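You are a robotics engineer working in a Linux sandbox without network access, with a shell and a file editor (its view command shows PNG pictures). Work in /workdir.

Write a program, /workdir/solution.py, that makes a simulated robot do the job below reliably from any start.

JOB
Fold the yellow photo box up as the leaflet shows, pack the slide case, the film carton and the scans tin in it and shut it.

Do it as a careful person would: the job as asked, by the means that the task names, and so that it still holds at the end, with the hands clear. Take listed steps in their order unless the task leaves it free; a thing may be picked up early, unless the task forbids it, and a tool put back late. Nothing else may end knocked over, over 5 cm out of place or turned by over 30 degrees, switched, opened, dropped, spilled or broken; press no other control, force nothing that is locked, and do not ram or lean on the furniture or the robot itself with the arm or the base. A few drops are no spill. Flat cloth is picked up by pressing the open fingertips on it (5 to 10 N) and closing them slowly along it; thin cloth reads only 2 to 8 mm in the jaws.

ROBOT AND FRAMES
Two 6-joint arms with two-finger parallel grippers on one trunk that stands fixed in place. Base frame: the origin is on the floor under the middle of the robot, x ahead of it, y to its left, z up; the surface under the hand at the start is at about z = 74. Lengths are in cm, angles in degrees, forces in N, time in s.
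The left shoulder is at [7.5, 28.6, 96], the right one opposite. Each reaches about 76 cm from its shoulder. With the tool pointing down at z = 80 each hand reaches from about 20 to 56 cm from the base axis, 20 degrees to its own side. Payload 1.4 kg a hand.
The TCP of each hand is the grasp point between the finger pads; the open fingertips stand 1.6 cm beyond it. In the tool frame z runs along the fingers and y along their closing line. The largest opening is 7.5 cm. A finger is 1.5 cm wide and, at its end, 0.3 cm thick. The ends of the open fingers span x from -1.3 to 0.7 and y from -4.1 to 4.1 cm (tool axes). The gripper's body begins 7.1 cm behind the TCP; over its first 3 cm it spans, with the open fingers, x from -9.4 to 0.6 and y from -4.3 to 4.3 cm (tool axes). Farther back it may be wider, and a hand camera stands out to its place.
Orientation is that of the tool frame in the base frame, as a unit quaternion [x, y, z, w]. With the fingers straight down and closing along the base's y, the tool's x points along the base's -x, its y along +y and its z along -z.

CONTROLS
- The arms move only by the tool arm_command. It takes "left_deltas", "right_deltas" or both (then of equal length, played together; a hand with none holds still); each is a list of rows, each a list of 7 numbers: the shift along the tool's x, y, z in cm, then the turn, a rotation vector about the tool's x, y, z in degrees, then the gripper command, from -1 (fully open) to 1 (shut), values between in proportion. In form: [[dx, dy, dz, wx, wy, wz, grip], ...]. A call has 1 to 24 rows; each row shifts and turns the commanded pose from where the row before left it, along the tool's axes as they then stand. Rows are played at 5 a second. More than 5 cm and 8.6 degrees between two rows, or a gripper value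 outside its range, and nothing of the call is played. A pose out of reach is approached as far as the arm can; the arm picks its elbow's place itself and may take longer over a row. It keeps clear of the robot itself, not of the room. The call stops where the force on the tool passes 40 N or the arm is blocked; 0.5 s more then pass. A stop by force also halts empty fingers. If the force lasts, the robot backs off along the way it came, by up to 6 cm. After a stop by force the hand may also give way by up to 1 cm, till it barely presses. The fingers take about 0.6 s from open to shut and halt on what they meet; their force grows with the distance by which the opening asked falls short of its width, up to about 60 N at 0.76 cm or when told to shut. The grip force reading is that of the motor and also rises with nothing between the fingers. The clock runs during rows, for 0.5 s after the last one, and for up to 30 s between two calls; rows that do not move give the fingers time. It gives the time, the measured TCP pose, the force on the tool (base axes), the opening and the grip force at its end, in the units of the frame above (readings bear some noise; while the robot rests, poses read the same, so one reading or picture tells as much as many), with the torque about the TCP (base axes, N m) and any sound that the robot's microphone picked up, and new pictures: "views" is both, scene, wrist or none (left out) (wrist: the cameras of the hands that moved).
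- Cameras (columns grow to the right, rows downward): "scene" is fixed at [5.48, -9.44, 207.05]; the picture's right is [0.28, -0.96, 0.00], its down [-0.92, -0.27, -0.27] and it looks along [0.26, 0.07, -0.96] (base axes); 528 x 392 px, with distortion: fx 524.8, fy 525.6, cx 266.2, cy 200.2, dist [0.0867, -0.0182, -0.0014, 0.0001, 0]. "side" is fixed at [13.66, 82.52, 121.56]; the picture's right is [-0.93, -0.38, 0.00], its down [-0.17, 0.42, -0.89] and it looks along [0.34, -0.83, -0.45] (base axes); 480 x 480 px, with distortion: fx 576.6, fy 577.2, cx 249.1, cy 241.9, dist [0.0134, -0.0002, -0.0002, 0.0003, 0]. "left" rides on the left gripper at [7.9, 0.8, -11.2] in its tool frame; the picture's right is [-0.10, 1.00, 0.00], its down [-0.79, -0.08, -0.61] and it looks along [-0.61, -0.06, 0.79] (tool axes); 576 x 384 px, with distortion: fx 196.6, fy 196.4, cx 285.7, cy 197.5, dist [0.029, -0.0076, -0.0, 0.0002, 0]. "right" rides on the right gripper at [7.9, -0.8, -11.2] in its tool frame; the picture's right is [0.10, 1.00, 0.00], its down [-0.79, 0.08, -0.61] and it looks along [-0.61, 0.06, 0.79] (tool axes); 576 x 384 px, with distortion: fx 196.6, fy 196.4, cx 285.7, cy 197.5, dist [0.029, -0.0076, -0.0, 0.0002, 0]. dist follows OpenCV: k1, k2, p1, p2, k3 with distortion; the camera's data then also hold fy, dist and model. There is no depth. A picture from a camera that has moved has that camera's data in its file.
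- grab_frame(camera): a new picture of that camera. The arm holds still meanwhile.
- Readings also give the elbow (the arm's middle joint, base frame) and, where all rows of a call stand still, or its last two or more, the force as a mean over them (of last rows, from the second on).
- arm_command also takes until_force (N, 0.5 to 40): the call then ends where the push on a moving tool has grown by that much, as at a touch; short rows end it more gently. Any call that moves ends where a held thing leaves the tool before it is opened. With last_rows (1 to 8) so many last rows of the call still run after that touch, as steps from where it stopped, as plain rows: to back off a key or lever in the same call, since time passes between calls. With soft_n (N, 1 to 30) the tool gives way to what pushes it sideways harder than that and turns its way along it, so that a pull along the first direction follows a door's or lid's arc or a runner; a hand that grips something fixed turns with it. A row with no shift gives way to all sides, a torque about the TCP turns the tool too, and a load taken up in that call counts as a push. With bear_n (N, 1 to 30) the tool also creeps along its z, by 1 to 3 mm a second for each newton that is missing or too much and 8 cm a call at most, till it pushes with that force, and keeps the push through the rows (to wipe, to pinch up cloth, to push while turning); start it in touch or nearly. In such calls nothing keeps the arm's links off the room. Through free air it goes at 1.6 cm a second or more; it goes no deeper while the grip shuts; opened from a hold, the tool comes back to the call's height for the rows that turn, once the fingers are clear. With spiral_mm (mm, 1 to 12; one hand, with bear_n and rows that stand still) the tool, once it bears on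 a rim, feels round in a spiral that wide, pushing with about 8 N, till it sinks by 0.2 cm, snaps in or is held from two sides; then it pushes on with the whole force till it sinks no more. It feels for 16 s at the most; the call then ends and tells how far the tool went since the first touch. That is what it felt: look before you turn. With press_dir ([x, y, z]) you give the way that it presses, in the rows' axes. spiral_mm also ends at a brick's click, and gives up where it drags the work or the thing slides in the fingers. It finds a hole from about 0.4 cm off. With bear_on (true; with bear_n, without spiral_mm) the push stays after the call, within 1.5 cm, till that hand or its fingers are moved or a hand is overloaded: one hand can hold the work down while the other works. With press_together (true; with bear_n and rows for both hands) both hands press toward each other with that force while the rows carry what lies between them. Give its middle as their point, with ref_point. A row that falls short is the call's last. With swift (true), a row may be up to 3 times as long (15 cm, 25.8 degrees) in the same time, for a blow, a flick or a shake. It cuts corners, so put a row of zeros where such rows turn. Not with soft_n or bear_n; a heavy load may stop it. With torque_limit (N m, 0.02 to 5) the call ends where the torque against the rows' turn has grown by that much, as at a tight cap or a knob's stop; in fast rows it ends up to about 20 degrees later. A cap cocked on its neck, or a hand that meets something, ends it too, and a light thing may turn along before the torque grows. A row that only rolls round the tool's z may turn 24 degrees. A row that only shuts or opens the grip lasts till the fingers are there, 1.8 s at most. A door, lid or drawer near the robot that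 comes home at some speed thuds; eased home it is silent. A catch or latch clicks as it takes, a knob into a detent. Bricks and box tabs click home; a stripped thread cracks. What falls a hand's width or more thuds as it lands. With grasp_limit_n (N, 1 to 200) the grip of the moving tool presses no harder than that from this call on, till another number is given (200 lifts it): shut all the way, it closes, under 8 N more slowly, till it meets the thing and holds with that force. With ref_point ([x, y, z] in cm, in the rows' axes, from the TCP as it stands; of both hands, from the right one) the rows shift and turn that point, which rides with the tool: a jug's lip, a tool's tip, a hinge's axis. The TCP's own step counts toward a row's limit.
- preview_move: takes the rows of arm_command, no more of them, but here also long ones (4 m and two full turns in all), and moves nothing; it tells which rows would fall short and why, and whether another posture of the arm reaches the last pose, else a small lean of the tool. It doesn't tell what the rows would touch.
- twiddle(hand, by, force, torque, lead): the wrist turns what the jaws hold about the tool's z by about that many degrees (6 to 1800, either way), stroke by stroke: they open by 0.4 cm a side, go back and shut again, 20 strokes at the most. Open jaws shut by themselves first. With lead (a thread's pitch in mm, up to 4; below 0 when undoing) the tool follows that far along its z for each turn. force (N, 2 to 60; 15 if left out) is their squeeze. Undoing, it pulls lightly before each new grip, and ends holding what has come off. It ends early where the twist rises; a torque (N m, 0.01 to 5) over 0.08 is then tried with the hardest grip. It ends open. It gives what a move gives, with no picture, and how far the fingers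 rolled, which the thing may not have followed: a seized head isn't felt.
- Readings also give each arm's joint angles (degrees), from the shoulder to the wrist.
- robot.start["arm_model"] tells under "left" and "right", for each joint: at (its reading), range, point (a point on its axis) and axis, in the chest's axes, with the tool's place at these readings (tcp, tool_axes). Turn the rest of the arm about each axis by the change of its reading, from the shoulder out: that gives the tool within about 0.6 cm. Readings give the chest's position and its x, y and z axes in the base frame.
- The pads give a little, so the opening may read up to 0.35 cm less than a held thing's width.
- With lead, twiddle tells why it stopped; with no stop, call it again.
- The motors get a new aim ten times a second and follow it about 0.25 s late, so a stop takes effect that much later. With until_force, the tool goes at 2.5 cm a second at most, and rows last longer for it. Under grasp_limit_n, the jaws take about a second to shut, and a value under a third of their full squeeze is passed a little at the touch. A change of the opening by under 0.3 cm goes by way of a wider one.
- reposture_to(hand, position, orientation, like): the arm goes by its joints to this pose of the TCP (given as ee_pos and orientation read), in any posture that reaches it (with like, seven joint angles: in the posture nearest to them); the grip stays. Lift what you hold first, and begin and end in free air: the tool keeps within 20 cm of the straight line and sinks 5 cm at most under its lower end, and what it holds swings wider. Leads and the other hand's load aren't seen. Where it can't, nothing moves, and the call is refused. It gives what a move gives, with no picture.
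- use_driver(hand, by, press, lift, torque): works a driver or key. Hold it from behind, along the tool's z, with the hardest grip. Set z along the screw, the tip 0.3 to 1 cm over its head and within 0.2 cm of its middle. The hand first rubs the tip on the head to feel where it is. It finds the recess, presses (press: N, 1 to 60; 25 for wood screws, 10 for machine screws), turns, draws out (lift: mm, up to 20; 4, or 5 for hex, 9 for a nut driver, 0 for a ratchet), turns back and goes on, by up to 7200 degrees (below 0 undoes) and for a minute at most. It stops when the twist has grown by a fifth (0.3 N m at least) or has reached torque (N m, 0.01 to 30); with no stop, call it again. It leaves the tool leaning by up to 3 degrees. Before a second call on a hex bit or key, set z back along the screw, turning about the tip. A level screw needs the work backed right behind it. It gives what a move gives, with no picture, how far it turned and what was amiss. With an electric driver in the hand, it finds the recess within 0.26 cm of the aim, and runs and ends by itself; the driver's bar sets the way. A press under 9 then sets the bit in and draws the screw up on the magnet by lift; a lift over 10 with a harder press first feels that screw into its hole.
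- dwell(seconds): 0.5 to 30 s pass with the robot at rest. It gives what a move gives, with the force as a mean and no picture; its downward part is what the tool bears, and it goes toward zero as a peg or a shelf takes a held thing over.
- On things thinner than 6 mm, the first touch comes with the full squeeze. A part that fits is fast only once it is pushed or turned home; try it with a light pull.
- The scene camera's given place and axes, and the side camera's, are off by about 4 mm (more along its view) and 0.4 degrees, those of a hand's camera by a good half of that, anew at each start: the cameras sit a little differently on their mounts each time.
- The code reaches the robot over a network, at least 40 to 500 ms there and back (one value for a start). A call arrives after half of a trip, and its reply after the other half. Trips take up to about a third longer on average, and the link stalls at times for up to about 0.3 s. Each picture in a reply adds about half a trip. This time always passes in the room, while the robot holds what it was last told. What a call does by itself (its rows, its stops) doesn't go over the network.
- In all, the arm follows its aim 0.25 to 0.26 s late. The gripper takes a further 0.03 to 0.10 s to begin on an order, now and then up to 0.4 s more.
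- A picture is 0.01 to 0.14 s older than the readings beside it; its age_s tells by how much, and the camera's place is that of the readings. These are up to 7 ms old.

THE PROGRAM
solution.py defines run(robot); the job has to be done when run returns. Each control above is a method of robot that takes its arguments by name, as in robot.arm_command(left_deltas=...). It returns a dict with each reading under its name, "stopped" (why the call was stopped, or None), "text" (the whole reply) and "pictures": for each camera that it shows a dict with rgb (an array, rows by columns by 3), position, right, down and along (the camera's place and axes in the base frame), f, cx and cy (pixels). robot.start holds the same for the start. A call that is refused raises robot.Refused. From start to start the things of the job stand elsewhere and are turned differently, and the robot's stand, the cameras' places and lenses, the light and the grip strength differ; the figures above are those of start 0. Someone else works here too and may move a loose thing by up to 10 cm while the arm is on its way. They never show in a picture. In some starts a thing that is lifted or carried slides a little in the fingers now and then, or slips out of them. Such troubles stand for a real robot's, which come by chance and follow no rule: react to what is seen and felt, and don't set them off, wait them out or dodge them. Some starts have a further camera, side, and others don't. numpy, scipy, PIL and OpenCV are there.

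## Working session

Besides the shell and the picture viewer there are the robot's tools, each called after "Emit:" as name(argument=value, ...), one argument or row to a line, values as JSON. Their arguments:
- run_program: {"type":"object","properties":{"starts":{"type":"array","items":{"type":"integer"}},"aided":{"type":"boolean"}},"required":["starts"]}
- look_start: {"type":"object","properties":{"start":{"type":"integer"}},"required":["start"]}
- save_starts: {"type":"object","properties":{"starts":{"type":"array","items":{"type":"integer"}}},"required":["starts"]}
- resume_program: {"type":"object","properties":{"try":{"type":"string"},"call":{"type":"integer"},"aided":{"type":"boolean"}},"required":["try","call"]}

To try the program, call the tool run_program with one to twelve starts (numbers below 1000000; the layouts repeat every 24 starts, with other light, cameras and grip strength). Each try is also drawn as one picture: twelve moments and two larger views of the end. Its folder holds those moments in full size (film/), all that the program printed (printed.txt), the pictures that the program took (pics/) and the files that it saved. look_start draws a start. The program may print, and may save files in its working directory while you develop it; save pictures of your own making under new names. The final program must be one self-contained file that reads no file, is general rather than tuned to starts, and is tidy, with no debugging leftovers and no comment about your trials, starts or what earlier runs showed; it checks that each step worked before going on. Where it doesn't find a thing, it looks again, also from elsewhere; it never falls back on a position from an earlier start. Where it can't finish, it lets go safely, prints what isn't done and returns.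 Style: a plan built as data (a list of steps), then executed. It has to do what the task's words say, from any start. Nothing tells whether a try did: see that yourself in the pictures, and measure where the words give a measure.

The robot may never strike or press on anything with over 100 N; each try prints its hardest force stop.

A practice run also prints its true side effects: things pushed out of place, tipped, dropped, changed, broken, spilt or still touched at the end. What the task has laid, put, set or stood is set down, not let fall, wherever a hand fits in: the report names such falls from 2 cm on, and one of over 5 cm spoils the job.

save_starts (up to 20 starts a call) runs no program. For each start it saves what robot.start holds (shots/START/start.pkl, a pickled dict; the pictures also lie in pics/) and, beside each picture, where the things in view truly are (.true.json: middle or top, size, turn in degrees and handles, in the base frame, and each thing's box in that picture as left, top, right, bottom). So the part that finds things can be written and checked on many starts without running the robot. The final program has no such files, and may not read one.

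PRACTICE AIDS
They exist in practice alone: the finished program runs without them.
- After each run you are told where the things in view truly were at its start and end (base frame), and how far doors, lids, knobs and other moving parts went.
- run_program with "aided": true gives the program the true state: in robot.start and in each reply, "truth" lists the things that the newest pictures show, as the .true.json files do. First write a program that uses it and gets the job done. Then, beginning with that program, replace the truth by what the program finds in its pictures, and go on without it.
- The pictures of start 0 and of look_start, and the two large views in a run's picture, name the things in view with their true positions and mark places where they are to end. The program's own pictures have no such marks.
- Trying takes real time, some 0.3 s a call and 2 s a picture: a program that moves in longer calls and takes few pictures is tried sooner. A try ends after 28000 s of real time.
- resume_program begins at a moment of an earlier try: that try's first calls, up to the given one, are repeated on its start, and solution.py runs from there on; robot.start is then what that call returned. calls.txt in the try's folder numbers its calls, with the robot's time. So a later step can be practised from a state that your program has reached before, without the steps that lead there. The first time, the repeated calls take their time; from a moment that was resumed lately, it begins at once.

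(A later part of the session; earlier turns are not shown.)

```bash
cd /workdir && cat src/d_vision.py src/e_arms.py
```

```text
# ---------------------------------------------------------------- seeing
TABLE = 74.0
HINGES = [name for name in PANELS if name != 'base']


def camera_axes(picture):
    return Rotation.from_matrix(np.array([picture['right'], picture['down'], picture['along']]).T).as_matrix()


class View:
    """A picture, with the joint angles of the arm that took it."""

    def __init__(self, name, picture, mount):
        self.name, self.picture = name, picture
        self.pose = np.array(picture['position'], float), camera_axes(picture)
        if mount:
            R = self.pose[1] @ mount[1].T
            self.joints = joints_for(name, self.pose[0] - R @ mount[0], R)[0]
        self.rgb = picture['rgb'].astype(np.float32)
        red, green, blue = np.moveaxis(self.rgb, -1, 0)
        self.light = (red + green + blue) / 3
        self.tint = green - blue
        self.yellow = np.clip((self.tint / (3 * self.light + 20) - 0.12) / 0.12, 0, 1) * (red > 0.9 * green)
        self.clear = np.ones(self.light.shape, np.float32)
        self.eye, self.axes = self.pose

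    def local(self, points):
        return (points - self.eye) @ self.axes

    def project(self, local):
        """Pixels of points given in the camera's axes; NaN where it cannot see them."""
        c = self.picture
        k1, k2, p1, p2, k3 = c['dist']
        depth = np.where(local[..., 2] > 0.4 * norm(local), local[..., 2], np.nan)
        x, y = local[..., 0] / depth, local[..., 1] / depth
        r = x * x + y * y
        s = 1 + r * (k1 + r * (k2 + r * k3))
        return np.stack([c['cx'] + c['f'] * (x * s + 2 * p1 * x * y + p2 * (r + 2 * x * x)),
                         c['cy'] + c['fy'] * (y * s + 2 * p2 * x * y + p1 * (r + 2 * y * y))], -1)

    def rays(self, pixels):
        c = self.picture
        K = np.array([[c['f'], 0, c['cx']], [0, c['fy'], c['cy']], [0, 0, 1]])
        flat = cv2.undistortPoints(np.asarray(pixels, float).reshape(-1, 1, 2), K, np.array(c['dist'], float))
        return unit(np.c_[flat[:, 0], np.ones(len(flat))])

    def sample(self, image, local):
        """The image's values at points given in the camera's axes; NaN outside it."""
        pixels = np.nan_to_num(self.project(local), nan=-9.0)
        return map_coordinates(image, [pixels[..., 1], pixels[..., 0]], order=1, cval=np.nan, output=np.float32)

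    def hide(self, centres, radii):
        """Marks what these spheres may cover as not clear."""
        local = self.local(centres)
        ahead = (norm(local) > radii + 3) & (local[:, 2] > 0)
        height, width = self.clear.shape
        rays = self.rays(np.stack(np.meshgrid(np.arange(2, width, 4), np.arange(2, height, 4)), -1))
        covered = (rays @ local[ahead].T > np.sqrt(norm(local[ahead]) ** 2 - radii[ahead] ** 2)).any(1)
        self.clear *= 1 - cv2.resize(covered.reshape(-1, len(range(2, width, 4))).astype(np.float32), (width, height))


class Belief:
    """Gaussian estimate of the box (place, hinge angles) and of the errors of arms and cameras."""

    def __init__(self, start):
        self.slots, mean, spread = {}, [], []
        parts = [('box', [0] * 3, [50] * 3)] + [(name, [0], [0.2]) for name in HINGES]
        for hand in HANDS:
            parts += [((hand, 'joints'), [0, 0, 0, -1, 0, 0], [0.7, 0.8, 1.0, 2.5, 1.5, 2.0]),
                      ((hand, 'stand'), [0, 0, 0, 0, -0.8, 0], [0.3, 0.3, 0.3, 0.5, 0.5, 0.2]),
                      ((hand, 'mount'), [0] * 6, [0.2] * 3 + [0.25] * 3), ((hand, 'play'), [0] * 6, [1] * 6)]
        parts += [(('scene', 'mount'), [0] * 6, [0.5] * 3 + [0.4] * 3), (('scene', 'play'), [0] * 6, [1] * 6)]
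        for key, value, sigma in parts:
            self.slots[key] = np.arange(len(mean), len(mean) + len(value))
            mean += value
            spread += sigma
        self.x, self.cov = np.array(mean, float), np.diag(np.square(spread))
        self.mounts = {'scene': None}
        for hand in HANDS:
            R = Rotation.from_quat(start[hand + '_orientation']).as_matrix()
            picture = start['pictures'][hand]
            self.mounts[hand] = R.T @ np.subtract(picture['position'], start[hand + '_ee_pos']), R.T @ camera_axes(picture)

    def __getitem__(self, key):
        return self.x[self.slots[key]]

    def expect(self, key, value=None, spread=None):
        """Sets a part of the estimate and forgets how it depended on the rest."""
        i = self.slots[key]
        if value is not None:
            self.x[i] = value
        if spread is not None:
            self.cov[i], self.cov[:, i] = 0, 0
            self.cov[i, i] = np.square(spread)

    def loosen(self, key, spread):
        i = self.slots[key]
        self.cov[i, i] += np.square(spread)

    def angles(self):
        return {name: float(self[name][0]) for name in HINGES}

    def box(self):
        x, y, yaw = self['box']
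        return np.array([x, y, TABLE]), turn(Z, yaw)

    def true_pose(self, hand, q):
        """Where the tool truly is when its joints read q."""
        p, R = tool_pose(hand, q + self[hand, 'joints'])
        stand, play = self[hand, 'stand'], self[hand, 'play']
        lean = turn(stand[3:])
        return (p - TABLE * Z) @ lean.T + TABLE * Z + stand[:3] + play[:3], turn(play[3:]) @ lean @ R

    def reading_for(self, hand, p, R):
        """What the joints read when the tool truly is at this pose."""
        stand, play = self[hand, 'stand'], self[hand, 'play']
        lean = turn(stand[3:])
        q, _ = joints_for(hand, (p - TABLE * Z - stand[:3] - play[:3]) @ lean + TABLE * Z, lean.T @ turn(-play[3:]) @ R)
        return q - self[hand, 'joints']

    def camera(self, view):
        mount = self[view.name, 'mount']
        if view.name == 'scene':
            mount = mount + self['scene', 'play']
            return view.pose[0] + mount[:3], turn(mount[3:]) @ view.pose[1]
        p, R = self.true_pose(view.name, view.joints)
        offset, axes = self.mounts[view.name]
        return p + R @ (offset + mount[:3]), R @ turn(mount[3:]) @ axes

    def camera_in_box(self, view):
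        (eye, axes), (p, R) = self.camera(view), self.box()
        return (eye - p) @ R, R.T @ axes

    def camera_rates(self, view):
        """How the camera shifts and turns in the box frame as each part of the estimate grows."""
        eye, axes = self.camera_in_box(view)
        shifts, spins = np.zeros((2, len(self.x), 3))
        for key, slot in self.slots.items():
            for i in slot if key == 'box' or key[0] == view.name else ():
                self.x[i] += 0.01
                moved = self.camera_in_box(view)
                self.x[i] -= 0.01
                shifts[i], spins[i] = (moved[0] - eye) / 0.01, np.radians(rotvec(moved[1] @ axes.T)) / 0.01
        return shifts, spins

    def outline(self, view, names, rated=True):
        """The edges of the named panels as the view should show them.

        Gives their points, the outward direction across each (one pixel long), whether card lies
        behind it, and how many pixels it moves outward as each part of the estimate grows.
        """
        poses = panel_poses(self.angles())
        eye, axes = self.camera_in_box(view)
        points = card_points(poses, 'rim', names)
        owner = np.concatenate([[name] * len(PANELS[name].rim) for name in names])
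        outward = np.vstack([PANELS[name].rim_normals @ poses[name][1].T for name in names])
        upward = np.array([poses[name][1][:, 2] for name in owner])
        across = unit(np.cross(np.cross(upward, outward), points - eye))
        across *= np.sign((across * outward).sum(1))[:, None]
        points = points + upward * np.sign((across * upward).sum(1))[:, None] * CARD / 2
        distance = norm(points - eye)
        pixel = (distance / view.picture['f'])[:, None]
        behind = card_depth(poses, eye, unit(points + across * 0.06 - eye))
        free = (behind > distance + 0.7) & (card_depth(poses, eye, unit(points - eye)) > distance - 0.7)
        backed = np.isfinite(card_depth(poses, eye, unit(points + across * pixel * 3 - eye)))
        free &= backed == np.isfinite(behind)
        local = (points - eye) @ axes
        free &= view.sample(view.clear, local) > 0.9
        shifts, spins = self.camera_rates(view) if rated else np.zeros((2, len(self.x), 3))
        rates = -across @ shifts.T - np.cross(points - eye, across) @ spins.T
        for name in names:
            mine, hinge = owner == name, name
            while hinge != 'base':
                p, R = poses[hinge]
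                arm = points[mine] - p - R @ PANELS[hinge].hinge
                rates[mine, self.slots[hinge][0]] = np.radians(np.cross(arm, across[mine]) @ R @ PANELS[hinge].axis)
                hinge = PANELS[hinge].parent
        return local[free], (across * pixel @ axes)[free], backed[free], (rates / pixel)[free], owner[free]

    def fit(self, view, hinges=()):
        """Updates the estimate from the card's edges; gives the share of them that was found."""
        self.expect((view.name, 'play'), 0, [0.15] * 3 + [0.1 if view.name == 'scene' else 0.35] * 3)
        if hinges:
            prior, cov = self.x.copy(), self.cov.copy()
            self.match(view, [name for name in PANELS if not any(name in family(hinge) for hinge in hinges)])
            angles = [self.search(view, hinge) for hinge in hinges]
            self.x, self.cov = prior, cov
            for hinge, angle in zip(hinges, angles):
                self.expect(hinge, angle, 3)
        return self.match(view, list(PANELS))

    def search(self, view, hinge):
        """Sets a hinge to the angle that explains the view best, nearness to the expected one counting a little."""
        expected, scores = self[hinge][0], {}
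        for angle in np.arange(0, 121, 3.0):
            self.expect(hinge, angle)
            local, across, backed = self.outline(view, family(hinge), False)[:3]
            offset, found = find_edges(view, local, across, backed, np.full(len(local), 5), 5)
            support = np.where(found, 1 - abs(offset) / 8, -0.5) * np.where(backed, 0.5, 1)
            scores[angle] = support.sum() - abs(angle - expected) / 8
        self.expect(hinge, max(scores, key=scores.get))
        return self[hinge][0]

    def match(self, view, names):
        prior, stiffness, cov = self.x.copy(), np.linalg.inv(self.cov), self.cov
        for widest in (30, 22, 14, 9, 6, 4, 3):
            local, across, backed, rates, owner = self.outline(view, names)
            if len(local) < 30:
                break
            reach = np.clip(3 * np.sqrt(((rates @ self.cov) * rates).sum(1)), 3, widest)
            offset, found = find_edges(view, local, across, backed, reach, widest)
            step = np.zeros(len(prior))
            for scale in (2, 1, 0.5, 0.5):
                miss = offset - rates @ step
                weight = found / (1 + (miss / (scale * reach)) ** 2) ** 2 / (0.8 * reach) ** 2
                information = stiffness + rates.T @ (rates * weight[:, None])
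                step = np.linalg.solve(information, rates.T @ (weight * offset) + stiffness @ (prior - self.x))
            self.x += step
            cov = np.linalg.inv(information)
        else:
            good = found & (abs(miss) < 2)
            share = good[~backed].sum() / max((~backed).sum(), 40)
            self.seen = {name: (int(good[owner == name].sum()), int((owner == name).sum())) for name in PANELS}
            if share > 0.5:
                self.cov = cov
                return share
        self.x = prior
        return 0.0


def find_edges(view, local, across, backed, reach, widest):
    """For each expected edge point: how many pixels outward it truly lies, and whether it was found."""
    steps = np.arange(-widest - 3, widest + 3.1, 0.5)
    line = local[:, None] + across[:, None] * steps[:, None]
    yellow, tint, light = (view.sample(image, line) for image in (view.yellow, view.tint, view.light))
    windows = np.lib.stride_tricks.sliding_window_view(np.stack([yellow, tint, light]), 13, axis=-1)
    inner, outer = windows[..., :6].mean(-1), windows[..., 7:].mean(-1)
    shade = np.minimum(abs(inner[2] - outer[2]) / (inner[2] + outer[2] + 10) * 12, 1.2) * np.minimum(inner[0], outer[0])
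    score = np.nan_to_num(np.where(backed[:, None], shade, inner[0] - outer[0]))
    away = abs(steps[6:-6]) / reach[:, None]
    best = np.where(away > 1, -1, score - 0.2 * away).argmax(1)
    rows = np.arange(len(best))
    profile = np.nan_to_num(np.where(backed[:, None], windows[2][rows, best], windows[1][rows, best]))
    drop = profile[:, :1] - profile[:, -1:]
    inside = np.clip((profile - profile[:, -1:]) / np.where(abs(drop) < 1, 1, drop), 0, 1)
    return steps[best] + 0.5 * (inside.sum(1) - 0.5), score[rows, best] > 0.45


def best_place(looks, points, weights, middle, span, step):
    """The place (x, y, yaw) at which the weighted points collect the most from the (view, image) pairs."""
    score = 0.0
    for _ in range(3):
        xs, ys, yaws = (m + np.arange(-s, s + 1e-6, d) for m, s, d in zip(middle, span, step))
        spots = np.stack(np.meshgrid(xs, ys, TABLE, indexing='ij'), -1).reshape(-1, 1, 3)
        scores = np.array([sum(np.nan_to_num(view.sample(image, view.local(spots + points @ turn(Z, yaw).T))) @ weights
                               for view, image in looks) for yaw in yaws])
        i, j = np.unravel_index(scores.argmax(), scores.shape)
        middle, span, step, score = np.r_[spots[j, 0, :2], yaws[i]], np.array(step), np.array(step) / 3, scores[i, j]
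    return middle, score / abs(weights).sum()


def find_box(views, angles, middle, span):
    """Rough place of the box, folded to these angles, and how well it matches."""
    poses = panel_poses(angles)
    card = card_points(poses, 'face')[::9]
    grid = np.stack(np.meshgrid(np.arange(-18, 19, 2.0), np.arange(-23, 36, 2.0), 0), -1).reshape(-1, 3)
    apart = cKDTree(card_points(poses, 'face')[:, :2]).query(grid[:, :2])[0]
    ring = grid[(apart > 1.2) & (apart < 3.5)]
    looks = [(view, (2 * view.yellow - 1) * view.clear) for view in views]
    return best_place(looks, np.vstack([card, ring]), np.r_[np.ones(len(card)), -np.ones(len(ring))], middle, span, (2.5, 2.5, 8))


def leaflet_face(across, up):
    """Points on the leaflet's face, from the middle of its foot."""
    across, up = np.broadcast_arrays(across, up)
    return np.stack([14.4 * up, across, 26.5 * up], -1).reshape(-1, 3)


def find_leaflet(views):
    across, up = np.linspace(-20, 20, 15), np.linspace(0.03, 0.96, 10)
    face = leaflet_face(across[:, None], up)
    foot = leaflet_face(across, 0)
    ring = np.vstack([foot - 1.2 * X, foot - 2.5 * X, leaflet_face(across, 1.05), leaflet_face(22.2, up), leaflet_face(-22.2, up)])
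    looks = []
    for view in views:
        green = view.rgb[..., 1]
        if (view.yellow > 0.9).sum() > 500:
            bright = (green / np.percentile(green[view.yellow > 0.9], 60) - 0.85) / 0.12
            looks.append((view, np.clip(bright, -1, 1) * view.clear))
    weights = np.r_[np.ones(len(face)), -2 * np.ones(len(ring))]
    return best_place(looks, np.vstack([face, ring]), weights, (60, 15, 0), (27, 36, 56), (3, 3, 8))


# ---------------------------------------------------------------- moving
JOINT_LAG = np.array([0.05, 0.2, 0.15, 0.7, 0.7, 1.2])   # how far friction holds a joint back


class Failed(Exception):
    """A step did not work out."""


class Arms:
    """Moves the hands to true poses, allowing for the soft joints."""

    def __init__(self, robot, belief):
        self.robot, self.belief, self.reading = robot, belief, robot.start
        self.aim = {hand: self.read(hand) for hand in HANDS}
        self.opening = {hand: min(self.gap(hand), OPEN) for hand in HANDS}
        self.goal = {hand: self.joints(hand) for hand in HANDS}
        self.trim = {hand: np.zeros(6) for hand in HANDS}
        self.leaning = set()

    def read(self, hand):
        return (np.array(self.reading[hand + '_ee_pos'], float),
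                Rotation.from_quat(self.reading[hand + '_orientation']).as_matrix())

    def joints(self, hand):
        return joints_for(hand, *self.read(hand))[0]

    def pose(self, hand):
        return self.belief.true_pose(hand, self.joints(hand))

    def gap(self, hand):
        return self.reading[hand + '_finger_gap']

    def force(self, hand):
        return np.array(self.reading[hand + '_contact_force'], float)

    def spheres(self, hand):
        return arm_spheres(hand, joints_for(hand, *self.pose(hand))[0], self.gap(hand))

    def grip_value(self, gap):
        return float(np.clip(1 - 2 * gap / OPEN, -1, 1))

    def send(self, hand, rows, **options):
        """Plays rows; gives the reason if they were stopped."""
        for i in range(0, len(rows), 24):
            deltas = {other + '_deltas': [[0.0] * 6 + [self.grip_value(self.opening[other])]] * len(rows[i:i + 24])
                      for other in self.leaning}
            self.reading = self.robot.arm_command(**{**deltas, hand + '_deltas': rows[i:i + 24]}, **options)
            if self.reading['stopped'] or 'out of reach' in self.reading['text']:
                self.aim[hand], self.goal[hand] = self.read(hand), self.joints(hand)
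                return self.reading['stopped'] or 'out of reach'
        return None

    def follow(self, hand, ps, Rs, gaps=None, pushes=None, points=None, speed=8.0, spin=35.0, rest=0, **options):
        """Moves through true poses, leaning into the given pushes (N) at the given points."""
        ps, Rs, rows = np.reshape(ps, (-1, 3)), np.reshape(Rs, (-1, 3, 3)), []
        gaps = np.broadcast_to(self.opening[hand] if gaps is None else gaps, len(ps))
        for i, goal in enumerate(self.belief.reading_for(hand, ps, Rs)):
            q = goal + self.trim[hand] + JOINT_LAG * np.tanh((goal - self.goal[hand]) / 0.7)
            if pushes is not None:
                pivots, axes, _ = chain(hand, goal)
                lever = np.reshape(points, (-1, 3))[i] - ps[i] + pivots[6] - pivots[:6]
                q = q + np.degrees((np.cross(lever / 100, np.reshape(pushes, (-1, 3))[i]) * axes).sum(1) / STIFFNESS)
            (p0, R0), (p1, R1) = self.aim[hand], tool_pose(hand, np.clip(q, JOINT_RANGE[:, 0] + 0.5, JOINT_RANGE[:, 1] - 0.5))
            w = rotvec(R0.T @ R1)
            count = int(max(norm(p1 - p0) / speed, norm(w) / spin, abs(gaps[i] - self.opening[hand]) / 10) * 5) + 1
            for k in range(count):
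                gap = self.opening[hand] + (gaps[i] - self.opening[hand]) * (k + 1) / count
                rows.append([*((p1 - p0) @ R0 @ turn(w, k / count) / count).tolist(), *(w / count).tolist(), self.grip_value(gap)])
            self.aim[hand], self.goal[hand], self.opening[hand] = (p1, R1), goal, float(gaps[i])
        return self.send(hand, rows + [[0.0] * 6 + rows[-1][6:]] * rest, **options)

    def grip(self, hand, gap, rows=1, **options):
        self.opening[hand] = gap
        return self.send(hand, [[0.0] * 6 + [self.grip_value(gap)]] * rows, **options)

    def shift(self, hand, way, gap=None, speed=10.0, **options):
        """Shifts the aim by a vector, whatever the hand touches."""
        count = int(norm(way) / speed * 5) + 1
        self.opening[hand] = self.opening[hand] if gap is None else gap
        p, R = self.aim[hand]
        self.aim[hand] = p + way, R
        self.goal[hand] = self.goal[hand] + joints_for(hand, p + way, R)[0] - joints_for(hand, p, R)[0]
        return self.send(hand, [[*(way @ R / count).tolist(), 0.0, 0.0, 0.0, self.grip_value(self.opening[hand])]] * count, **options)

    def settle(self, hand, p, R, gap=None, within=0.2):
        """Goes to a pose in free air and corrects what the joints fall short by."""
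        self.follow(hand, p, R, gap, rest=1)
        for _ in range(2):
            if norm(self.pose(hand)[0] - p) < within:
                break
            miss = self.goal[hand] - self.joints(hand)
            q = joints_for(hand, *self.aim[hand])[0] + miss
            self.trim[hand], kept = q - self.goal[hand], self.trim[hand]
            self.follow(hand, p, R, rest=1)
            self.trim[hand] = kept

    def swing(self, hand, q):
        """Goes by the joints to the posture q."""
        p, R = tool_pose(hand, q)
        try:
            self.reading = self.robot.reposture_to(hand=hand, position=p.tolist(),
                                                   orientation=Rotation.from_matrix(R).as_quat().tolist())
        except self.robot.Refused:
            if self.follow(hand, *self.belief.true_pose(hand, np.linspace(self.joints(hand), q, 9)[1:]), speed=15):
                raise Failed(f'the {hand} arm cannot get there')
            return
        self.aim[hand], self.goal[hand] = (p, R), q

    def wait(self, seconds):
        self.reading = self.robot.dwell(seconds=seconds)

    def bear(self, hand, newtons):
        """Presses straight down, and goes on pressing while the other hand works."""
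        down = (-Z @ self.aim[hand][1]).tolist()
        stopped = self.grip(hand, self.opening[hand], rows=7, bear_n=newtons, press_dir=down, bear_on=True)
        self.aim[hand], self.goal[hand] = self.read(hand), self.joints(hand)
        return stopped
```

```bash
cd /workdir && cat src/f_plan.py
```

```text
# ---------------------------------------------------------------- choosing how to stand the hands
DOWN = np.diag([-1.0, 1.0, -1.0])
INNER, MIDDLE, OUTER = -1, 0, 1
LEANS = np.arange(-36, 37, 9)
PARK = {hand: joints_for(hand, np.array([25, 43.0 * s, 97]), DOWN)[0] for hand, s in HANDS.items()}


def grid(*axes):
    return np.stack(np.meshgrid(*axes, indexing='ij'), -1).reshape(-1, len(axes)).astype(float)


class Stroke:
    """Turns ways about a hinge into tool poses.

    A way is (along, out, up, roll, gap, finger): the place of the inner or outer fingertip, or of
    the point between them, from the hinge; how far the wrist leans in over the hinge; the opening.
    A stance is (shift along the hinge, lean along it, extra roll, turn of the tool about its own z).
    """

    def __init__(self, origin, out, hand=None, stance=None):
        self.origin, self.hand, self.stance = np.array([*origin[:2], 0.0]), hand, stance
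        self.axes = np.column_stack([np.cross(out, Z), out, Z])
        self.press = np.array([18.0, 21.0])

    def poses(self, box, ways, stance=None):
        """Tool positions, orientations and the fingertip's places in the room."""
        shift, lean, roll, twist = np.moveaxis((self.stance if stance is None else stance)[..., None], -2, 0)
        ways = np.atleast_2d(ways)
        axes = box[1] @ self.axes
        R = axes @ turn(X, ways[:, 3] + roll) @ turn(Y, lean) @ DOWN
        tips = box[0] + box[1] @ self.origin + (ways[:, :3] + shift[..., None] * X) @ axes.T
        p = tips - apply(R @ turn(Z, (twist + 90) % 180 - 90), TIP * Z + (ways[:, 4] * ways[:, 5] / 2)[:, None] * Y)
        return p, R @ turn(Z, twist), tips

    def way_of(self, box, pose, gap, finger):
        """The way that the tool is at."""
        axes, R = box[1] @ self.axes, pose[1] @ turn(Z, -self.stance[3])
        tip = pose[0] + R @ turn(Z, (self.stance[3] + 90) % 180 - 90) @ [0, gap * finger / 2, TIP]
        tip = (tip - box[0] - box[1] @ self.origin) @ axes - self.stance[0] * X
        closing = R[:, 1] @ axes
        return np.array([*tip, heading(closing[1:]) - self.stance[2], gap, finger])


class Room:
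    """What the arms have to keep clear of."""

    def __init__(self, points):
        self.tree = cKDTree(points)

    def gap(self, spheres):
        near = self.tree.query(spheres, distance_upper_bound=9)[0]
        body = slice(0, len(ARM_SHAPE))
        above = (spheres[..., body, 2] - RADII[body] - TABLE).min(-1)
        return np.minimum(np.minimum((near - RADII).min(-1), above), np.minimum(trunk_gap(spheres) - 0.7, 5))


def posture_costs(hand, p, R, gaps, room):
    """Joints, spheres and a cost for each of several ways through the same number of poses."""
    q, margin = joints_for(hand, p, R)
    margin = margin.min(1)
    cost, spheres = np.full(len(q), np.inf), np.zeros(q.shape[:2] + (len(RADII), 3))
    fit = margin > 7
    if fit.any():
        spheres[fit] = arm_spheres(hand, q[fit], gaps)
        clear = room.gap(spheres[fit]).min(1)
        cost[fit] = np.where(clear > 0.5, (np.maximum(16 - margin[fit], 0) / 5) ** 2 + np.maximum(2 - clear, 0) ** 2, np.inf)
    return spheres, cost


class Holds:
    """Tool poses that keep the box in place, their costs, the opening, the panels touched and any slanting push."""

    def __init__(self, box, spots, R, contact, costs, gap=0.0, touched=(), push=None):
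        self.R = box[1] @ R
        self.p = box[0] + spots @ box[1].T - self.R @ contact
        self.costs, self.gap, self.touched, self.push = costs, gap, touched, push

    def options(self, hand, room):
        """The costs, poses and spheres of those that the hand can take, the cheapest first."""
        spheres, cost = posture_costs(hand, self.p[:, None], self.R[:, None], self.gap, room)
        cost += self.costs
        order = np.argsort(cost)[:np.isfinite(cost).sum()]
        return cost[order], self.p[order], self.R[order], spheres[order, 0]


FRONT = family('front wall') + ['left front ear', 'right front ear']


def tip_holds(box, spots):
    """The shut fingertips press on one of the spots (x, y, cost)."""
    tilts = np.vstack([[0, 0], grid([14, 26, 36], np.arange(0, 360, 45))])
    options = grid(np.arange(len(spots)), np.arange(len(tilts)), np.arange(0, 360, 30)).astype(int)
    spot, (tilt, way) = spots[options[:, 0]], tilts[options[:, 1]].T
    R = turn(np.c_[cosd(way), sind(way), 0 * way], tilt) @ turn(Z, options[:, 2]) @ DOWN
    slant = np.degrees(np.arccos(unit(R @ (TCP + TIP * Z)) @ -Z))
    costs, steep = spot[:, 2] + (slant / 22) ** 2 + (tilt / 35) ** 2, slant < 38
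    return Holds(box, spot[steep] * [1, 1, 0] + CARD * Z, box[1].T @ R[steep], TIP * Z, costs[steep])


def ear_holds(box):
    """The slanting edges of the open fingers press on both back ears."""
    tilts = np.array([28.0, 33, 38])
    return Holds(box, np.array([0, 7.7, 5.4]), turn(X, -tilts) @ turn(Z, 90) @ DOWN, np.array([-3.1, 0, -0.5]),
                 ((tilts - 35) / 8) ** 2, OPEN, ['left back ear', 'right back ear'])


def rim_holds(box, xs):
    """The shut fingertips lean on the top of the front wall, the wrist well out."""
    x, tilt, lean, twist = grid(xs, [32, 38], [-20, -10, 0, 10, 20], [0, 90, 180]).T
    R = turn(X, tilt) @ turn(Y, lean) @ DOWN @ turn(Z, twist)
    spots = np.outer(x, X) + [0, -7.2, WALL + CARD] + R @ (0.9 * X) * (twist == 90)[:, None]
    return Holds(box, spots, R, TIP * Z, (lean / 20) ** 2 + (x / 6) ** 2 + (twist != 90) / 2, 0.0, FRONT, [0, 4.5, -15])


def choose(p, R, gaps, costs, room, holds=None, hands=HANDS):
    """Picks a hand and one of several ways through poses; holds gives the other hand's options to hold the card.

    Gives (cost, hand, which way, the working arm's spheres, holding pose).
    """
    best = (np.inf, None, None, None, None)
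    for hand in hands:
        spheres, cost = posture_costs(hand, p, R, gaps, room)
        cost += costs
        options = None
        for i in np.argsort(cost)[:14]:
            if cost[i] >= best[0]:
                break
            if holds is None:
                best = (cost[i], hand, i, spheres[i], None)
                break
            options = options or holds(OTHER[hand])
            way_in = joints_for(hand, p[i, 0] + 3 * Z, R[i, 0])[0] - np.outer([9, 20, 34], np.eye(6)[0])
            swept = np.vstack([spheres[i, ::-1 - len(gaps) // 9], arm_spheres(hand, way_in, gaps[0])])
            for first in range(0, min(len(options[0]), 900), 150):
                if cost[i] + options[0][first] >= best[0]:
                    break
                part = slice(first, first + 150)
                clear = arms_gap(options[3][part], swept)
                total = cost[i] + options[0][part] + np.where(clear > 3, np.maximum(5 - clear, 0) ** 2 / 2, np.inf)
                j = total.argmin()
                if total[j] < best[0]:
                    best = (total[j], hand, i, spheres[i], (options[1][first + j], options[2][first + j]))
    return best


# ---------------------------------------------------------------- the ways of the fingers
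def polar(radius, angle, outside=0.0):
    """(out, up) of a point on a panel folded to this angle, or so far outside its middle plane."""
    return np.array([radius * cosd(angle) + outside * sind(angle), CARD / 2 + radius * sind(angle) - outside * cosd(angle)])


def pinch_ways(width, angle, roll, most=135):
    """The inner fingertip bears on the card inside the crease; the outer pad takes the panel's edge up.

    Gives the ways from the open set-down to the full roll, the panel's angle at the end, and the
    opening that keeps it from being folded farther than most.
    """
    foot = np.clip(width * cosd(angle) + 0.8 - OPEN, max(-0.8 - angle / 13, -3.2), -0.8)
    level = min(angle / 6 - 4, 0)
    rolls = np.linspace(level, roll, 5)
    rise = (width * sind(angle - level) + foot * sind(level) - foot * sind(rolls)) / width
    ahead = np.interp(np.degrees(np.arcsin(np.clip(rise, -1, 1))), [0, 32, 50], [0, 32, 90])
    gaps = np.r_[min(width * cosd(angle) + 1.2 - foot, OPEN), width * cosd(ahead) - foot * cosd(rolls)]
    shut = max(width * cosd(most - 45) - foot * cosd(45), 0.5)
    ways = [[0, foot, CARD, r, max(gap, shut), INNER] for r, gap in zip([level, *rolls], gaps)]
    return np.array(ways), min(roll + ahead[-1], most), shut


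def sprung_back(angle):
    """Where a crease comes to rest after it was folded this far."""
    return max(0.58 * angle - 8, 0.4 * angle)


def ear_ways(side, end):
    """The outer pad takes the ear round by its far end, nearly onto the side wall, and lets it back."""
    path = [(4.9, 1.2, 1.5), (4.8, 3.0, 1.5), (4.0, 4.1, 1.6), (2.2, 4.4, 1.8), (0.3, 4.3, 1.8), (-1.7, 3.8, 1.9),
            (-3.2, 2.4, 2.1), (-3.6, 0.6, 2.3), (-2.8, 3.0, 2.4), (0.4, 4.2, 3.0), (1.4, 4.2, 7)]
    outside = polar(5.2, side)[0] + 3.0
    return np.array([[end * 12.2, outside, height, -6, 6.5, OUTER] for height in (7.5, 1.5)] +
                    [[end * (7.33 + beyond), *polar(height, side, -inward), -6, 4.5, OUTER] for beyond, inward, height in path])


def upright_ways():
    """The outer pad nudges a side wall upright."""
    return np.array([[0, out, up, -4, 5.5, OUTER] for out, up in ((3.7, 8), (3.7, 3.9), (-0.1, 3.9), (2, 4.2), (2, 8))])


def front_ways(states):
    """The inner fingertip hooks the inner wall near its edge and takes the three front panels through states.

    A state gives their angles, the fingertip's distance from the inner wall's crease, the roll and the opening.
    Gives the ways and the pushes that the creases need along them.
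    """
    ways, pushes = [], []
    for wall, top, inner, touch, roll, gap in states:
        angle = wall + top + inner
        edge = polar(5.32, wall) + polar(0.67, wall + top) + polar(5.09, angle) - 2 * polar(0, 0)
        lying = max(angle, 105 + roll)
        ways.append([0, *(edge + polar(touch - 5.09, lying, np.interp(angle, [130, 200], [0.45, 0.15])) - polar(0, 0)), roll, gap, INNER])
        pushes.append([0, -2.5 * sind(lying), 2.5 * min(cosd(lying), 0)])
    return np.array(ways), np.array(pushes)


RAISING = [(0, 1, 21, 3.6, -42, 0), (2, 5, 32, 3.6, -42, 0), (8, 9, 40, 3.6, -42, 0), (21, 11, 43, 3.6, -42, 0),
           (45, 11, 44, 3.6, -40, 0), (68, 11, 44, 3.6, -35, 0), (82, 12, 46, 3.6, -30, 0)]
ROLLING = [(48, 2, 24, 3.4, -35, 6), (68, 9, 38, 3.5, -32, 6), (86, 12, 46, 3.6, -26, 6), (90, 17, 66, 3.6, -17, 6),
           (90, 22, 92, 3.6, -8, 5.4)]


def inside_ways():
    """The inner fingertip drags the inner wall down into the box."""
    return np.array([[0, out, up, roll, gap, INNER]
                     for out, up, roll, gap in ((-3.5, 4.2, -5, 4.2), (-3.5, 3.0, 0, 3.7), (-3.1, 2.05, 0, 3.2), (-2.3, 1.2, 0, 2.4))])


def lid_point(wall, lid, along, outside):
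    """(out, up) from the back wall's hinge of a point so far along the lid."""
    return polar(WALL, wall) + polar(along, wall + lid, outside) - polar(0, 0)


def wing_ways(states):
    """The jaws hold the left wing while the back wall and the lid go through states (wall, lid, roll)."""
    return np.array([[-8.1, *(lid_point(wall, lid, 6.8, -3.0) + TIP * np.array([sind(roll), -cosd(roll)])), roll, 3.5, MIDDLE]
                     for wall, lid, roll in states])


LIFTING = [(0, 0, -33), (22, 1, -10), (44, 2, 12), (64, 3, 27), (80, 5, 30), (93, 6, 31)]


def lid_ways(states):
    """The shut fingertips push the lid from behind through states (wall, lid); gives the ways and the pushes."""
    ways = [[0, *(lid_point(wall, lid, 5.5, CARD / 2) + [0.4, -0.3]), -38, 0, MIDDLE] for wall, lid in states]
    pushes = [[0, -(1.5 + lid / 30) * sind(wall + lid) - 1.5, (1.5 + lid / 30) * cosd(wall + lid)] for wall, lid in states]
    return np.array(ways), np.array(pushes)


SHUTTING = [(50, 5), (70, 15), (88, 27), (90, 40), (90, 50), (90, 58), (90, 66), (90, 73), (90, 80), (90, 90)]
```

```bash
cd /workdir && cat src/g_job.py
```

```text
# ---------------------------------------------------------------- the job
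ROLLED = {'front wall': 90, 'wall top': 76, 'inner wall': 103, 'left side': 89, 'right side': 89,
          'left front ear': 90, 'right front ear': 90, 'left back ear': 92, 'right back ear': 88}


class Job:
    def __init__(self, robot):
        self.robot = robot
        self.belief = Belief(robot.start)
        self.arms = Arms(robot, self.belief)
        self.leaflet, self.things, self.holding = None, {}, None

    # ----- looking
    def view(self, name):
        view = View(name, self.robot.grab_frame(camera=name)['pictures'][name], self.belief.mounts[name])
        self.belief.expect((name, 'play'), 0)
        view.eye, view.axes = self.belief.camera(view)
        for hand in HANDS:
            view.hide(self.arms.spheres(hand), RADII + (0.6 if hand == name else 1.5))
            if hand != name:
                pivots = chain(hand, self.arms.joints(hand))[0]
                view.hide(np.vstack([np.linspace(pivots[i], pivots[i + 1], 7) for i in (1, 2)]), np.full(14, 6.5))
        return view

    def look(self, name, *hinges):
        """Brings the estimate of the box up to date from one camera; the named hinges may be anywhere."""
        view = self.view(name)
        if not self.belief.fit(view, hinges):
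            place, _ = find_box([view], self.belief.angles(), self.belief['box'], (12.5, 12.5, 32))
            self.belief.expect('box', place, [1.2, 1.2, 4])
            if not self.belief.fit(view, hinges):
                raise Failed('the box is not where it was')
        return view

    def room(self, skip=(), later=()):
        """What stands about, without the panels to skip, and with the card also at the angles it will take later."""
        p, R = self.belief.box()
        names = [name for name in PANELS if name == 'base' or name not in skip]
        card = np.vstack([card_points(panel_poses({**self.belief.angles(), **angles}), part, names)
                          for angles in ({}, *later) for part in ('face', 'rim')])
        leaflet = leaflet_face(np.linspace(-22, 22, 30)[:, None], np.linspace(0, 1.03, 20)) - X
        points = [p + card[card[:, 2] > 0.9] @ R.T, leaflet @ turn(Z, self.leaflet[2]).T + [*self.leaflet[:2], TABLE]]
        return Room(np.vstack(points + [thing.points() for thing in self.things.values()]))

    # ----- getting about
    def travel(self, hand, q):
        """Takes the arm to a posture, by a detour where the straight way is not clear."""
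        room, other, start = self.room(), self.arms.spheres(OTHER[hand]), self.arms.joints(hand)

        def raised(joints, height):
            p, R = tool_pose(hand, joints)
            return joints_for(hand, p + height * Z, R)[0]

        def clearance(route):
            ways = np.vstack([np.linspace(a, b, 12) for a, b in zip(route, route[1:])])
            spheres = arm_spheres(hand, joints_for(hand, *self.belief.true_pose(hand, ways))[0], self.arms.gap(hand))
            gaps = np.minimum(np.minimum(room.gap(spheres), arms_gap(spheres, other) - 1), spheres[..., 2].min(1) - TABLE - 1)
            return (gaps - np.minimum(np.interp(np.arange(len(gaps)), [0, 4, len(gaps) - 5, len(gaps) - 1],
                                                [gaps[0] - 0.3, 2, 2, gaps[-1] - 0.3]), 2)).min()

        ups = [(raised(start, height), raised(q, height)) for height in (5, 10)]
        detours = [[]] + [way for a, b in ups for way in ([(a + b) / 2], [a], [b], [a, b])] + [[PARK[hand]], [ups[0][0], PARK[hand], ups[0][1]]]
        routes = [[start, *detour, q] for detour in detours if all(joints_for(hand, *tool_pose(hand, v))[1] > 1 for v in detour)]
        for posture in max(routes, key=lambda route: min(clearance(route), 0) - 0.01 * len(route))[1:]:
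            self.arms.swing(hand, posture)

    def go(self, hand, p, R):
        self.belief.expect((hand, 'play'), 0)
        self.travel(hand, self.belief.reading_for(hand, p, R))

    def park(self, hand):
        if abs(self.arms.joints(hand) - PARK[hand]).max() > 5:
            self.travel(hand, PARK[hand])

    def make_way(self, hand, spheres):
        """Parks the hand if it is near where the other arm is going to be."""
        if arms_gap(self.arms.spheres(hand), spheres) < 6:
            self.park(hand)

    def hold(self, hand, p, R, holds):
        """Keeps the box in place for the other hand."""
        self.make_way(OTHER[hand], arm_spheres(hand, joints_for(hand, p + np.outer([0, 7], Z), R)[0], holds.gap))
        self.go(hand, p + 7 * Z, R)
        self.arms.grip(hand, holds.gap, rows=3, grasp_limit_n=25)
        if holds.touched:
            (p0, R0), _ = self.belief.box(), self.look(hand)
            p1, R1 = self.belief.box()
            p, R = p1 + R1 @ R0.T @ (p - p0), R1 @ R0.T @ R
            self.arms.settle(hand, p + 2 * Z, R)
        self.arms.follow(hand, [p + Z, p], [R, R], speed=12)
        self.holding = hand
        if holds.push:
            stopped = self.arms.follow(hand, p, R, pushes=self.belief.box()[1] @ holds.push, points=p + R @ (TIP * Z), rest=1)
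            self.arms.leaning.add(hand)
        else:
            stopped = self.arms.bear(hand, 17)
        if stopped:
            raise Failed('could not hold the box')

    def let_go(self):
        if self.holding:
            hand, self.holding = self.holding, None
            self.arms.shift(hand, 9 * Z, speed=15)
            self.arms.leaning.discard(hand)

    def take_stance(self, stroke, ways, stances, skip, holds=None, later=()):
        """Plans a stroke, lets the other hand take one of the holds and brings the working hand over its start."""
        box, room = self.belief.box(), self.room(skip)
        task = *stroke.poses(box, ways, stances)[:2], ways[:, 4], ((stances[:, :3] / [5, 22, 14]) ** 2).sum(1), room
        cost, hold = np.inf, None
        if self.holding and holds and norm(holds.p - self.arms.pose(self.holding)[0]).min() < 2:
            held = np.zeros(1), [None], [None], self.arms.spheres(self.holding)[None]
            cost, hand, i, spheres, _ = choose(*task, lambda hand: held, [OTHER[self.holding]])
        if cost > 3:
            self.let_go()
            room = self.room(holds.touched if holds else (), later)
            cost, hand, i, spheres, hold = choose(*task, holds and (lambda hand: holds.options(hand, room)))
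        if hand is None:
            raise Failed('out of reach')
        stroke.hand, stroke.stance = hand, stances[i]
        if hold:
            self.hold(OTHER[hand], *hold, holds)
        elif not self.holding:
            self.make_way(OTHER[hand], spheres)
        p, R, _ = stroke.poses(self.belief.box(), ways[0])
        self.go(hand, p[0], R[0])
        self.arms.grip(hand, ways[0, 4], rows=3, grasp_limit_n=30)
        self.look(hand)

    def tip(self, hand):
        """The point between the fingertips, in the box frame."""
        (p, R), box = self.arms.pose(hand), self.belief.box()
        return (p + R @ (TIP * Z) - box[0]) @ box[1]

    def trace(self, stroke, ways, pushes=None, gaps=None, **options):
        """Takes the fingers through ways; pushes are (along, out, up) in N."""
        box, ways = self.belief.box(), np.atleast_2d(ways)
        p, R, tips = stroke.poses(box, ways)
        if pushes is not None:
            pushes = np.broadcast_to(pushes, tips.shape) @ (box[1] @ stroke.axes).T
        return self.arms.follow(stroke.hand, p, R, ways[:, 4] if gaps is None else gaps, pushes, tips, **options)

    def approach(self, stroke, way):
        p, R, _ = stroke.poses(self.belief.box(), way)
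        self.arms.settle(stroke.hand, p[0], R[0], way[4])

    def insist(self, stroke, way, push, **options):
        """Pushes on toward a way until the fingertip is there; gives the push that it took."""
        push = np.array(push, float)
        for _ in range(4):
            self.trace(stroke, way, push, rest=1, **options)
            miss = (way - self.way(stroke, way[5]))[:3]
            if miss @ unit(push) < 0.2:
                break
            push += np.clip(4 * miss, -3, 3)
        return push

    def set_down(self, stroke, way):
        """Lowers the fingertips until they bear on the card or the table."""
        for height in (1, 0.15, -0.1, -0.35, -0.6):
            self.trace(stroke, way + [0, 0, height, 0, 0, 0], speed=8 if height == 1 else 3, rest=height < 1)
            if height < 1 and self.arms.force(stroke.hand)[2] > 7:
                break

    def way(self, stroke, finger):
        return stroke.way_of(self.belief.box(), self.arms.pose(stroke.hand), self.arms.gap(stroke.hand), finger)

    # ----- folding
    def rise(self, name):
        """The angle of a panel; the narrow wall top counts as one with the inner wall."""
        return self.belief[name][0] + (name == 'wall top') * self.belief['inner wall'][0]

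    def fold(self, name, enough, most=144):
        """Folds a flat panel up with one hand, pinch by pinch, until it rests at the angle that is enough."""
        panel = PANELS[name]
        stroke = Stroke(panel.hinge, panel.out)
        first, last = pinch_ways(span(name), 0, 45)[0], pinch_ways(span(name), min(enough, 50), 45)[0]
        ways = np.vstack([first[0] + [0, 0, 7, 0, 0, 0], first[[0, 3, 5]], last[[0, 3, 5]]])
        self.take_stance(stroke, ways, grid([-1.5, 0, 1.5], LEANS, [0], [0, 180]), family(name))
        for _ in range(12):
            if self.rise(name) > enough:
                return self.trace(stroke, self.way(stroke, INNER) + [0, 0, 6, 0, 0, 0])
            self.pinch(stroke, name, most)
        raise Failed(f'the {name} does not stay up')

    def pinch(self, stroke, name, most):
        """Takes a panel as far over as one pinch and one roll of the hand will, and looks where it stays."""
        angle = self.rise(name)
        ways, reached, shut = pinch_ways(span(name), angle, 45 if angle > 4 else 28, most)
        self.set_down(stroke, ways[0])
        ways[:, 2] = self.way(stroke, INNER)[2]
        stopped = self.trace(stroke, ways[1], [0, 0, -stroke.press[0]], gaps=shut, rest=3, grasp_limit_n=14 if angle < 4 else 10)
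        stroke.press += -6 if stopped else 0.6 * np.clip(21 - self.arms.force(stroke.hand)[2], -8, 5)
        if not stopped:
            ways[:, :2] = self.way(stroke, INNER)[:2]
            pushes = np.linspace([0, 0, -stroke.press[0]], [0, -4 * (angle > 45), -stroke.press[1]], 5)[1:]
            stopped = self.trace(stroke, ways[2:], pushes, gaps=shut, spin=22, rest=3 if angle > 18 else 0)
            stroke.press[1] += -6 if stopped else 0.6 * np.clip(21 - self.arms.force(stroke.hand)[2], -8, 5)
        if angle > 55 and not stopped:
            self.arms.wait(12)
        way = self.way(stroke, INNER)
        way[4] = OPEN
        self.trace(stroke, [way, [0, way[1], 1.2, 25, OPEN, INNER], [0, way[1], 2.5, 0, OPEN, INNER]], rest=1)
        if stopped:
            self.arms.swing(stroke.hand, self.arms.goal[stroke.hand])
        self.belief.loosen('box', [0.6, 0.6, 2])
        self.belief.expect(name, max(sprung_back(reached), angle), 8)
        if 'side' in name and angle > 45:
            for ear in family(name)[1:]:
                self.belief.expect(ear, -7, 6)
        self.look(stroke.hand, name)

    def tuck(self, name):
        """Turns an ear in, nearly onto its side wall, so that it springs back to a right angle."""
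        side = PANELS[name].parent
        stroke, end = Stroke(PANELS[side].hinge, PANELS[side].out), PANELS[name].out @ PANELS[side].axis
        spots = np.c_[grid([-4.5, 0, 4.5], [2, 5, 10]), np.tile([0, 0, 0.8], 3)] * [1, -PANELS[name].out[1], 1]
        stances = grid([0], [-14, 0, 14], [-6, 0], 90 - 90 * end + np.arange(-45, 46, 15))
        stances = stances[abs(sind(stances[:, 3])) < 0.6]
        for _ in range(3):
            self.take_stance(stroke, ear_ways(self.belief[side][0], end), stances, [name, side], tip_holds(self.belief.box(), spots))
            ways = ear_ways(self.belief[side][0], end)
            self.trace(stroke, ways[:2])
            self.trace(stroke, ways[2:10], speed=7, rest=8)
            self.trace(stroke, ways[10:], rest=1)
            self.belief.loosen('box', [0.5, 0.5, 2])
            self.belief.expect(side, 72, 6)
            self.belief.expect(name, 85, 8)
            self.look(stroke.hand, name)
            if self.belief[name][0] > 68:
                return
        raise Failed(f'the {name} does not stay in')

    def nudge(self, side):
        """Sets a side wall as upright as its crease will leave it."""
        stroke, ways = Stroke(PANELS[side].hinge, PANELS[side].out), upright_ways()
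        spots = np.c_[grid([-4.5, 0, 4.5], [-4, 0, 4, 10]), np.tile([0, 0, 0, 0.5], 3)]
        self.take_stance(stroke, ways, grid([-3, 0, 3], LEANS, [-8, 0], [0, 180]), family(side), tip_holds(self.belief.box(), spots))
        self.trace(stroke, ways[:3], rest=3)
        self.trace(stroke, ways[3:])
        self.belief.expect(side, 84, 3)

    def carry(self, place):
        """Takes the box by a raised side wall and slides it to a place (x, y, yaw)."""
        self.let_go()
        places = np.linspace(self.belief['box'], place, 5)
        boxes = [(np.array([x, y, TABLE]), turn(Z, yaw)) for x, y, yaw in places]
        stances, options = grid([-4, 0, 4], LEANS, [-15, -5, 5], [0, 180]), []
        for side in ('left side', 'right side'):
            if self.belief[side][0] > 45:
                stroke = Stroke(PANELS[side].hinge, PANELS[side].out)
                middle = polar(3.0, self.belief[side][0])
                ways = np.array([[0, middle[0], height, 0, 4.5, MIDDLE] for height in (7.5, middle[1])])
                poses = [stroke.poses(boxes[0], ways, stances)] + [stroke.poses(box, ways[1], stances) for box in boxes[1:]]
                p, R = (np.concatenate([pose[k] for pose in poses], 1) for k in (0, 1))
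                costs = (((stances[:, :3] + [0, 0, 5]) / [5, 22, 14]) ** 2).sum(1)
                options.append((*choose(p, R, np.full(p.shape[1], 4.5), costs, self.room(PANELS)), stroke, ways))
        cost, hand, i, spheres, _, stroke, ways = min(options, key=lambda option: option[0])
        if hand is None:
            raise Failed('the box cannot be moved')
        stroke.hand, stroke.stance = hand, stances[i]
        self.make_way(OTHER[hand], spheres)
        p, R, _ = stroke.poses(self.belief.box(), ways[0])
        self.go(hand, p[0], R[0])
        self.arms.grip(hand, 4.5, rows=3)
        self.look(hand)
        self.trace(stroke, ways[1])
        self.arms.grip(hand, 0.0, rows=4, grasp_limit_n=12)
        p, R = zip(*(stroke.poses(box, ways[1])[:2] for box in boxes[1:]))
        self.arms.follow(hand, np.array(p), np.array(R), speed=10, spin=25, rest=1)
        self.belief.expect('box', place, [0.8, 0.8, 3])
        self.trace(stroke, ways[::-1], rest=1)
        self.look(hand)

    def raise_front(self):
        """Hooks the lifted edge of the inner wall and takes the front wall upright."""
        stroke, (ways, pushes) = Stroke(PANELS['front wall'].hinge, PANELS['front wall'].out), front_ways(RAISING)
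        before = np.array([[0, 13.0, height, -42, 0, INNER] for height in (6, 0.8)])
        spots = np.c_[grid([-4.5, 0, 4.5], [0, 4]), [0.4, 0.6, 0, 0.2, 0.4, 0.6]]
        self.take_stance(stroke, np.vstack([before, ways]), grid([-1.5, 0, 1.5], LEANS, [-8, 0, 8], [0, 180]),
                         family('front wall'), tip_holds(self.belief.box(), spots))
        self.approach(stroke, before[1])
        self.trace(stroke, ways, pushes, speed=5, rest=8)
        self.trace(stroke, [ways[-2], ways[-3] + [0, 2, 1, 0, 0, 0], ways[-3] + [0, 4, 4, 10, 0, 0]], rest=1)
        self.belief.loosen('box', [0.4, 0.4, 1.5])
        self.belief.expect('front wall', 48, 6)
        self.belief.expect('inner wall', 25, 5)
        self.look(stroke.hand, 'front wall')

    def roll_front(self):
        """Rolls the wall top and the inner wall over the ears until the inner wall's tabs catch on the base."""
        stroke, (ways, pushes) = Stroke(PANELS['front wall'].hinge, PANELS['front wall'].out), front_ways(ROLLING)
        before, inside = ways[0] + [[0, 2.5, 3, 0, 0, 0], [0, 2, 0, 0, 0, 0]], inside_ways()
        self.take_stance(stroke, np.vstack([before, ways, inside[0]]), grid([-1.5, 0, 1.5], LEANS, [-8, 0, 8], [0, 180]),
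                         FRONT, ear_holds(self.belief.box()))
        hand = stroke.hand
        self.approach(stroke, before[1])
        self.trace(stroke, ways, pushes, speed=4)
        self.trace(stroke, inside[0], [0, 1, -4], speed=4, grasp_limit_n=20)
        self.let_go()
        for way in inside[1:]:
            if self.trace(stroke, way, [0, 0, -3], speed=3):
                self.trace(stroke, way, [0, 0, -3], speed=3)
        self.trace(stroke, [0, -0.3, 1.4, 3, 2.4, MIDDLE], gaps=0.0, rest=6, grasp_limit_n=35)
        way = self.way(stroke, INNER)
        self.trace(stroke, [*way[:2], way[2] - 0.2, 10, 1.6, INNER], [0, 3, -8], gaps=0.0, spin=10, rest=2)
        self.arms.send(hand, [[0.0] * 6 + [self.arms.grip_value(gap)] for gap in np.linspace(0.9, 2.3, 10)])
        self.arms.grip(hand, 6.0, rows=3)
        self.trace(stroke, [0, self.way(stroke, MIDDLE)[1], 8, 0, 6, MIDDLE], rest=1)
        self.belief.loosen('box', [0.5, 1, 2])
        for name, angle in ROLLED.items():
            self.belief.expect(name, angle, 1)
        self.look(hand)

    def lock_front(self):
        """Presses the wall top down until both tabs have clicked into their slots."""
        stroke, ways = Stroke(PANELS['front wall'].hinge, PANELS['front wall'].out), np.array([[0, -0.5, up, 0, 0, MIDDLE] for up in (8, 6.4, 5.6)])
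        self.take_stance(stroke, ways, grid([0], [-9, 0, 9], [-8, 0], [0, 180]), PANELS)
        self.approach(stroke, ways[1])
        for newtons in (8, 15, 22):
            self.trace(stroke, ways[2], [0, 0, -newtons], speed=2, rest=2)
        self.trace(stroke, ways[0])
        for name in family('front wall'):
            self.belief.expect(name, 90, 1)

    def raise_back(self):
        """Takes the lid by a wing and swings the back wall upright, long enough for its crease to set."""
        stroke, ways = Stroke(PANELS['back wall'].hinge, PANELS['back wall'].out), wing_ways(LIFTING)
        above = ways[0] + [0, 3.5, 5.5, 0, 0, 0]
        later = [{'back wall': wall, 'lid': lid} for wall, lid, _ in LIFTING[3:]]
        self.take_stance(stroke, np.vstack([above, ways]), grid([0], [0], [-6, 0, 6], [90]), family('back wall'),
                         rim_holds(self.belief.box(), [-4, 0, 4]), later)
        self.approach(stroke, above - [0, 1, 1.5, 0, 0, 0])
        self.trace(stroke, ways[0])
        self.arms.grip(stroke.hand, 0.0, rows=4, grasp_limit_n=10)
        for way in ways[1:]:
            self.trace(stroke, way, gaps=0.0)
        self.arms.wait(15)
        self.arms.grip(stroke.hand, 3.5, rows=4)
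        self.belief.expect('back wall', 50, 6)
        self.belief.expect('lid', 3, 4)
        self.trace(stroke, ways[-1] + [0, 0, 3, -10, 0, 0], rest=1)
        self.let_go()
        self.belief.loosen('box', [0.5, 0.5, 2])
        self.look(stroke.hand, 'back wall')

    def shut(self):
        """Pushes the back wall upright and the lid down; the other hand steadies the box, then guides the flap in."""
        stroke, (ways, pushes) = Stroke(PANELS['back wall'].hinge, PANELS['back wall'].out), lid_ways(SHUTTING)
        edge = lid_point(self.belief['back wall'][0], self.belief['lid'][0], 14.25, 0)
        behind = np.array([[0, *(edge + polar(along, 52, 3)), -38, 0, MIDDLE] for along in (4, -6)])
        later = [{'back wall': wall, 'lid': lid} for wall, lid in SHUTTING[2:6]]
        self.take_stance(stroke, np.vstack([behind, ways[::3]]), grid([-1.5, 0, 1.5], [-16, -8, 0, 8, 16], [-5, 0, 5], [270]),
                         family('back wall'), rim_holds(self.belief.box(), [0]), later)
        other, (p, R) = self.holding, self.belief.box()
        self.trace(stroke, behind[1])
        for way, push in zip(ways[:6], pushes[:6]):
            self.trace(stroke, way, push, speed=5)
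        self.insist(stroke, ways[5], pushes[5])
        tool = self.arms.pose(other)[1]

        def pose(y, z):
            return p + R @ [0, y, z] - tool @ (TIP * Z), tool

        self.holding = None
        self.arms.leaning.add(stroke.hand)
        self.arms.follow(other, *pose(-11.5, 9))
        self.arms.follow(other, *pose(-11.5, 11.5))
        self.insist(stroke, ways[6], pushes[6])
        self.robot.grab_frame(camera=other)
        for y, z, push in ((-9.3, 10.5, 0), (-7.2, 8.4, 2), (-6.2, 7.7, 4)):
            self.arms.follow(other, *pose(y, z), pushes=R @ [0, push, -push / 3], points=p + R @ [0, y, z], speed=4, rest=1)
        self.robot.grab_frame(camera=other)
        self.insist(stroke, ways[7], pushes[7])
        self.insist(stroke, ways[8], pushes[8])
        self.robot.grab_frame(camera=other)
        self.arms.follow(other, *pose(-9, 9.5))
        self.arms.follow(other, *pose(-5, 10))
        self.trace(stroke, ways[9], pushes[9])
        self.arms.follow(other, *pose(-5, 6.0), pushes=-12 * Z, points=p + R @ [0, -5, 5.6], speed=3, rest=2)
        self.trace(stroke, ways[9] + [0, 4, 6, 0, 0, 0])
        self.arms.wait(25)
        self.arms.shift(other, 4 * Z, speed=2)
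        self.arms.shift(other, 8 * Z)
        self.arms.leaning.clear()
        self.arms.wait(10)
```

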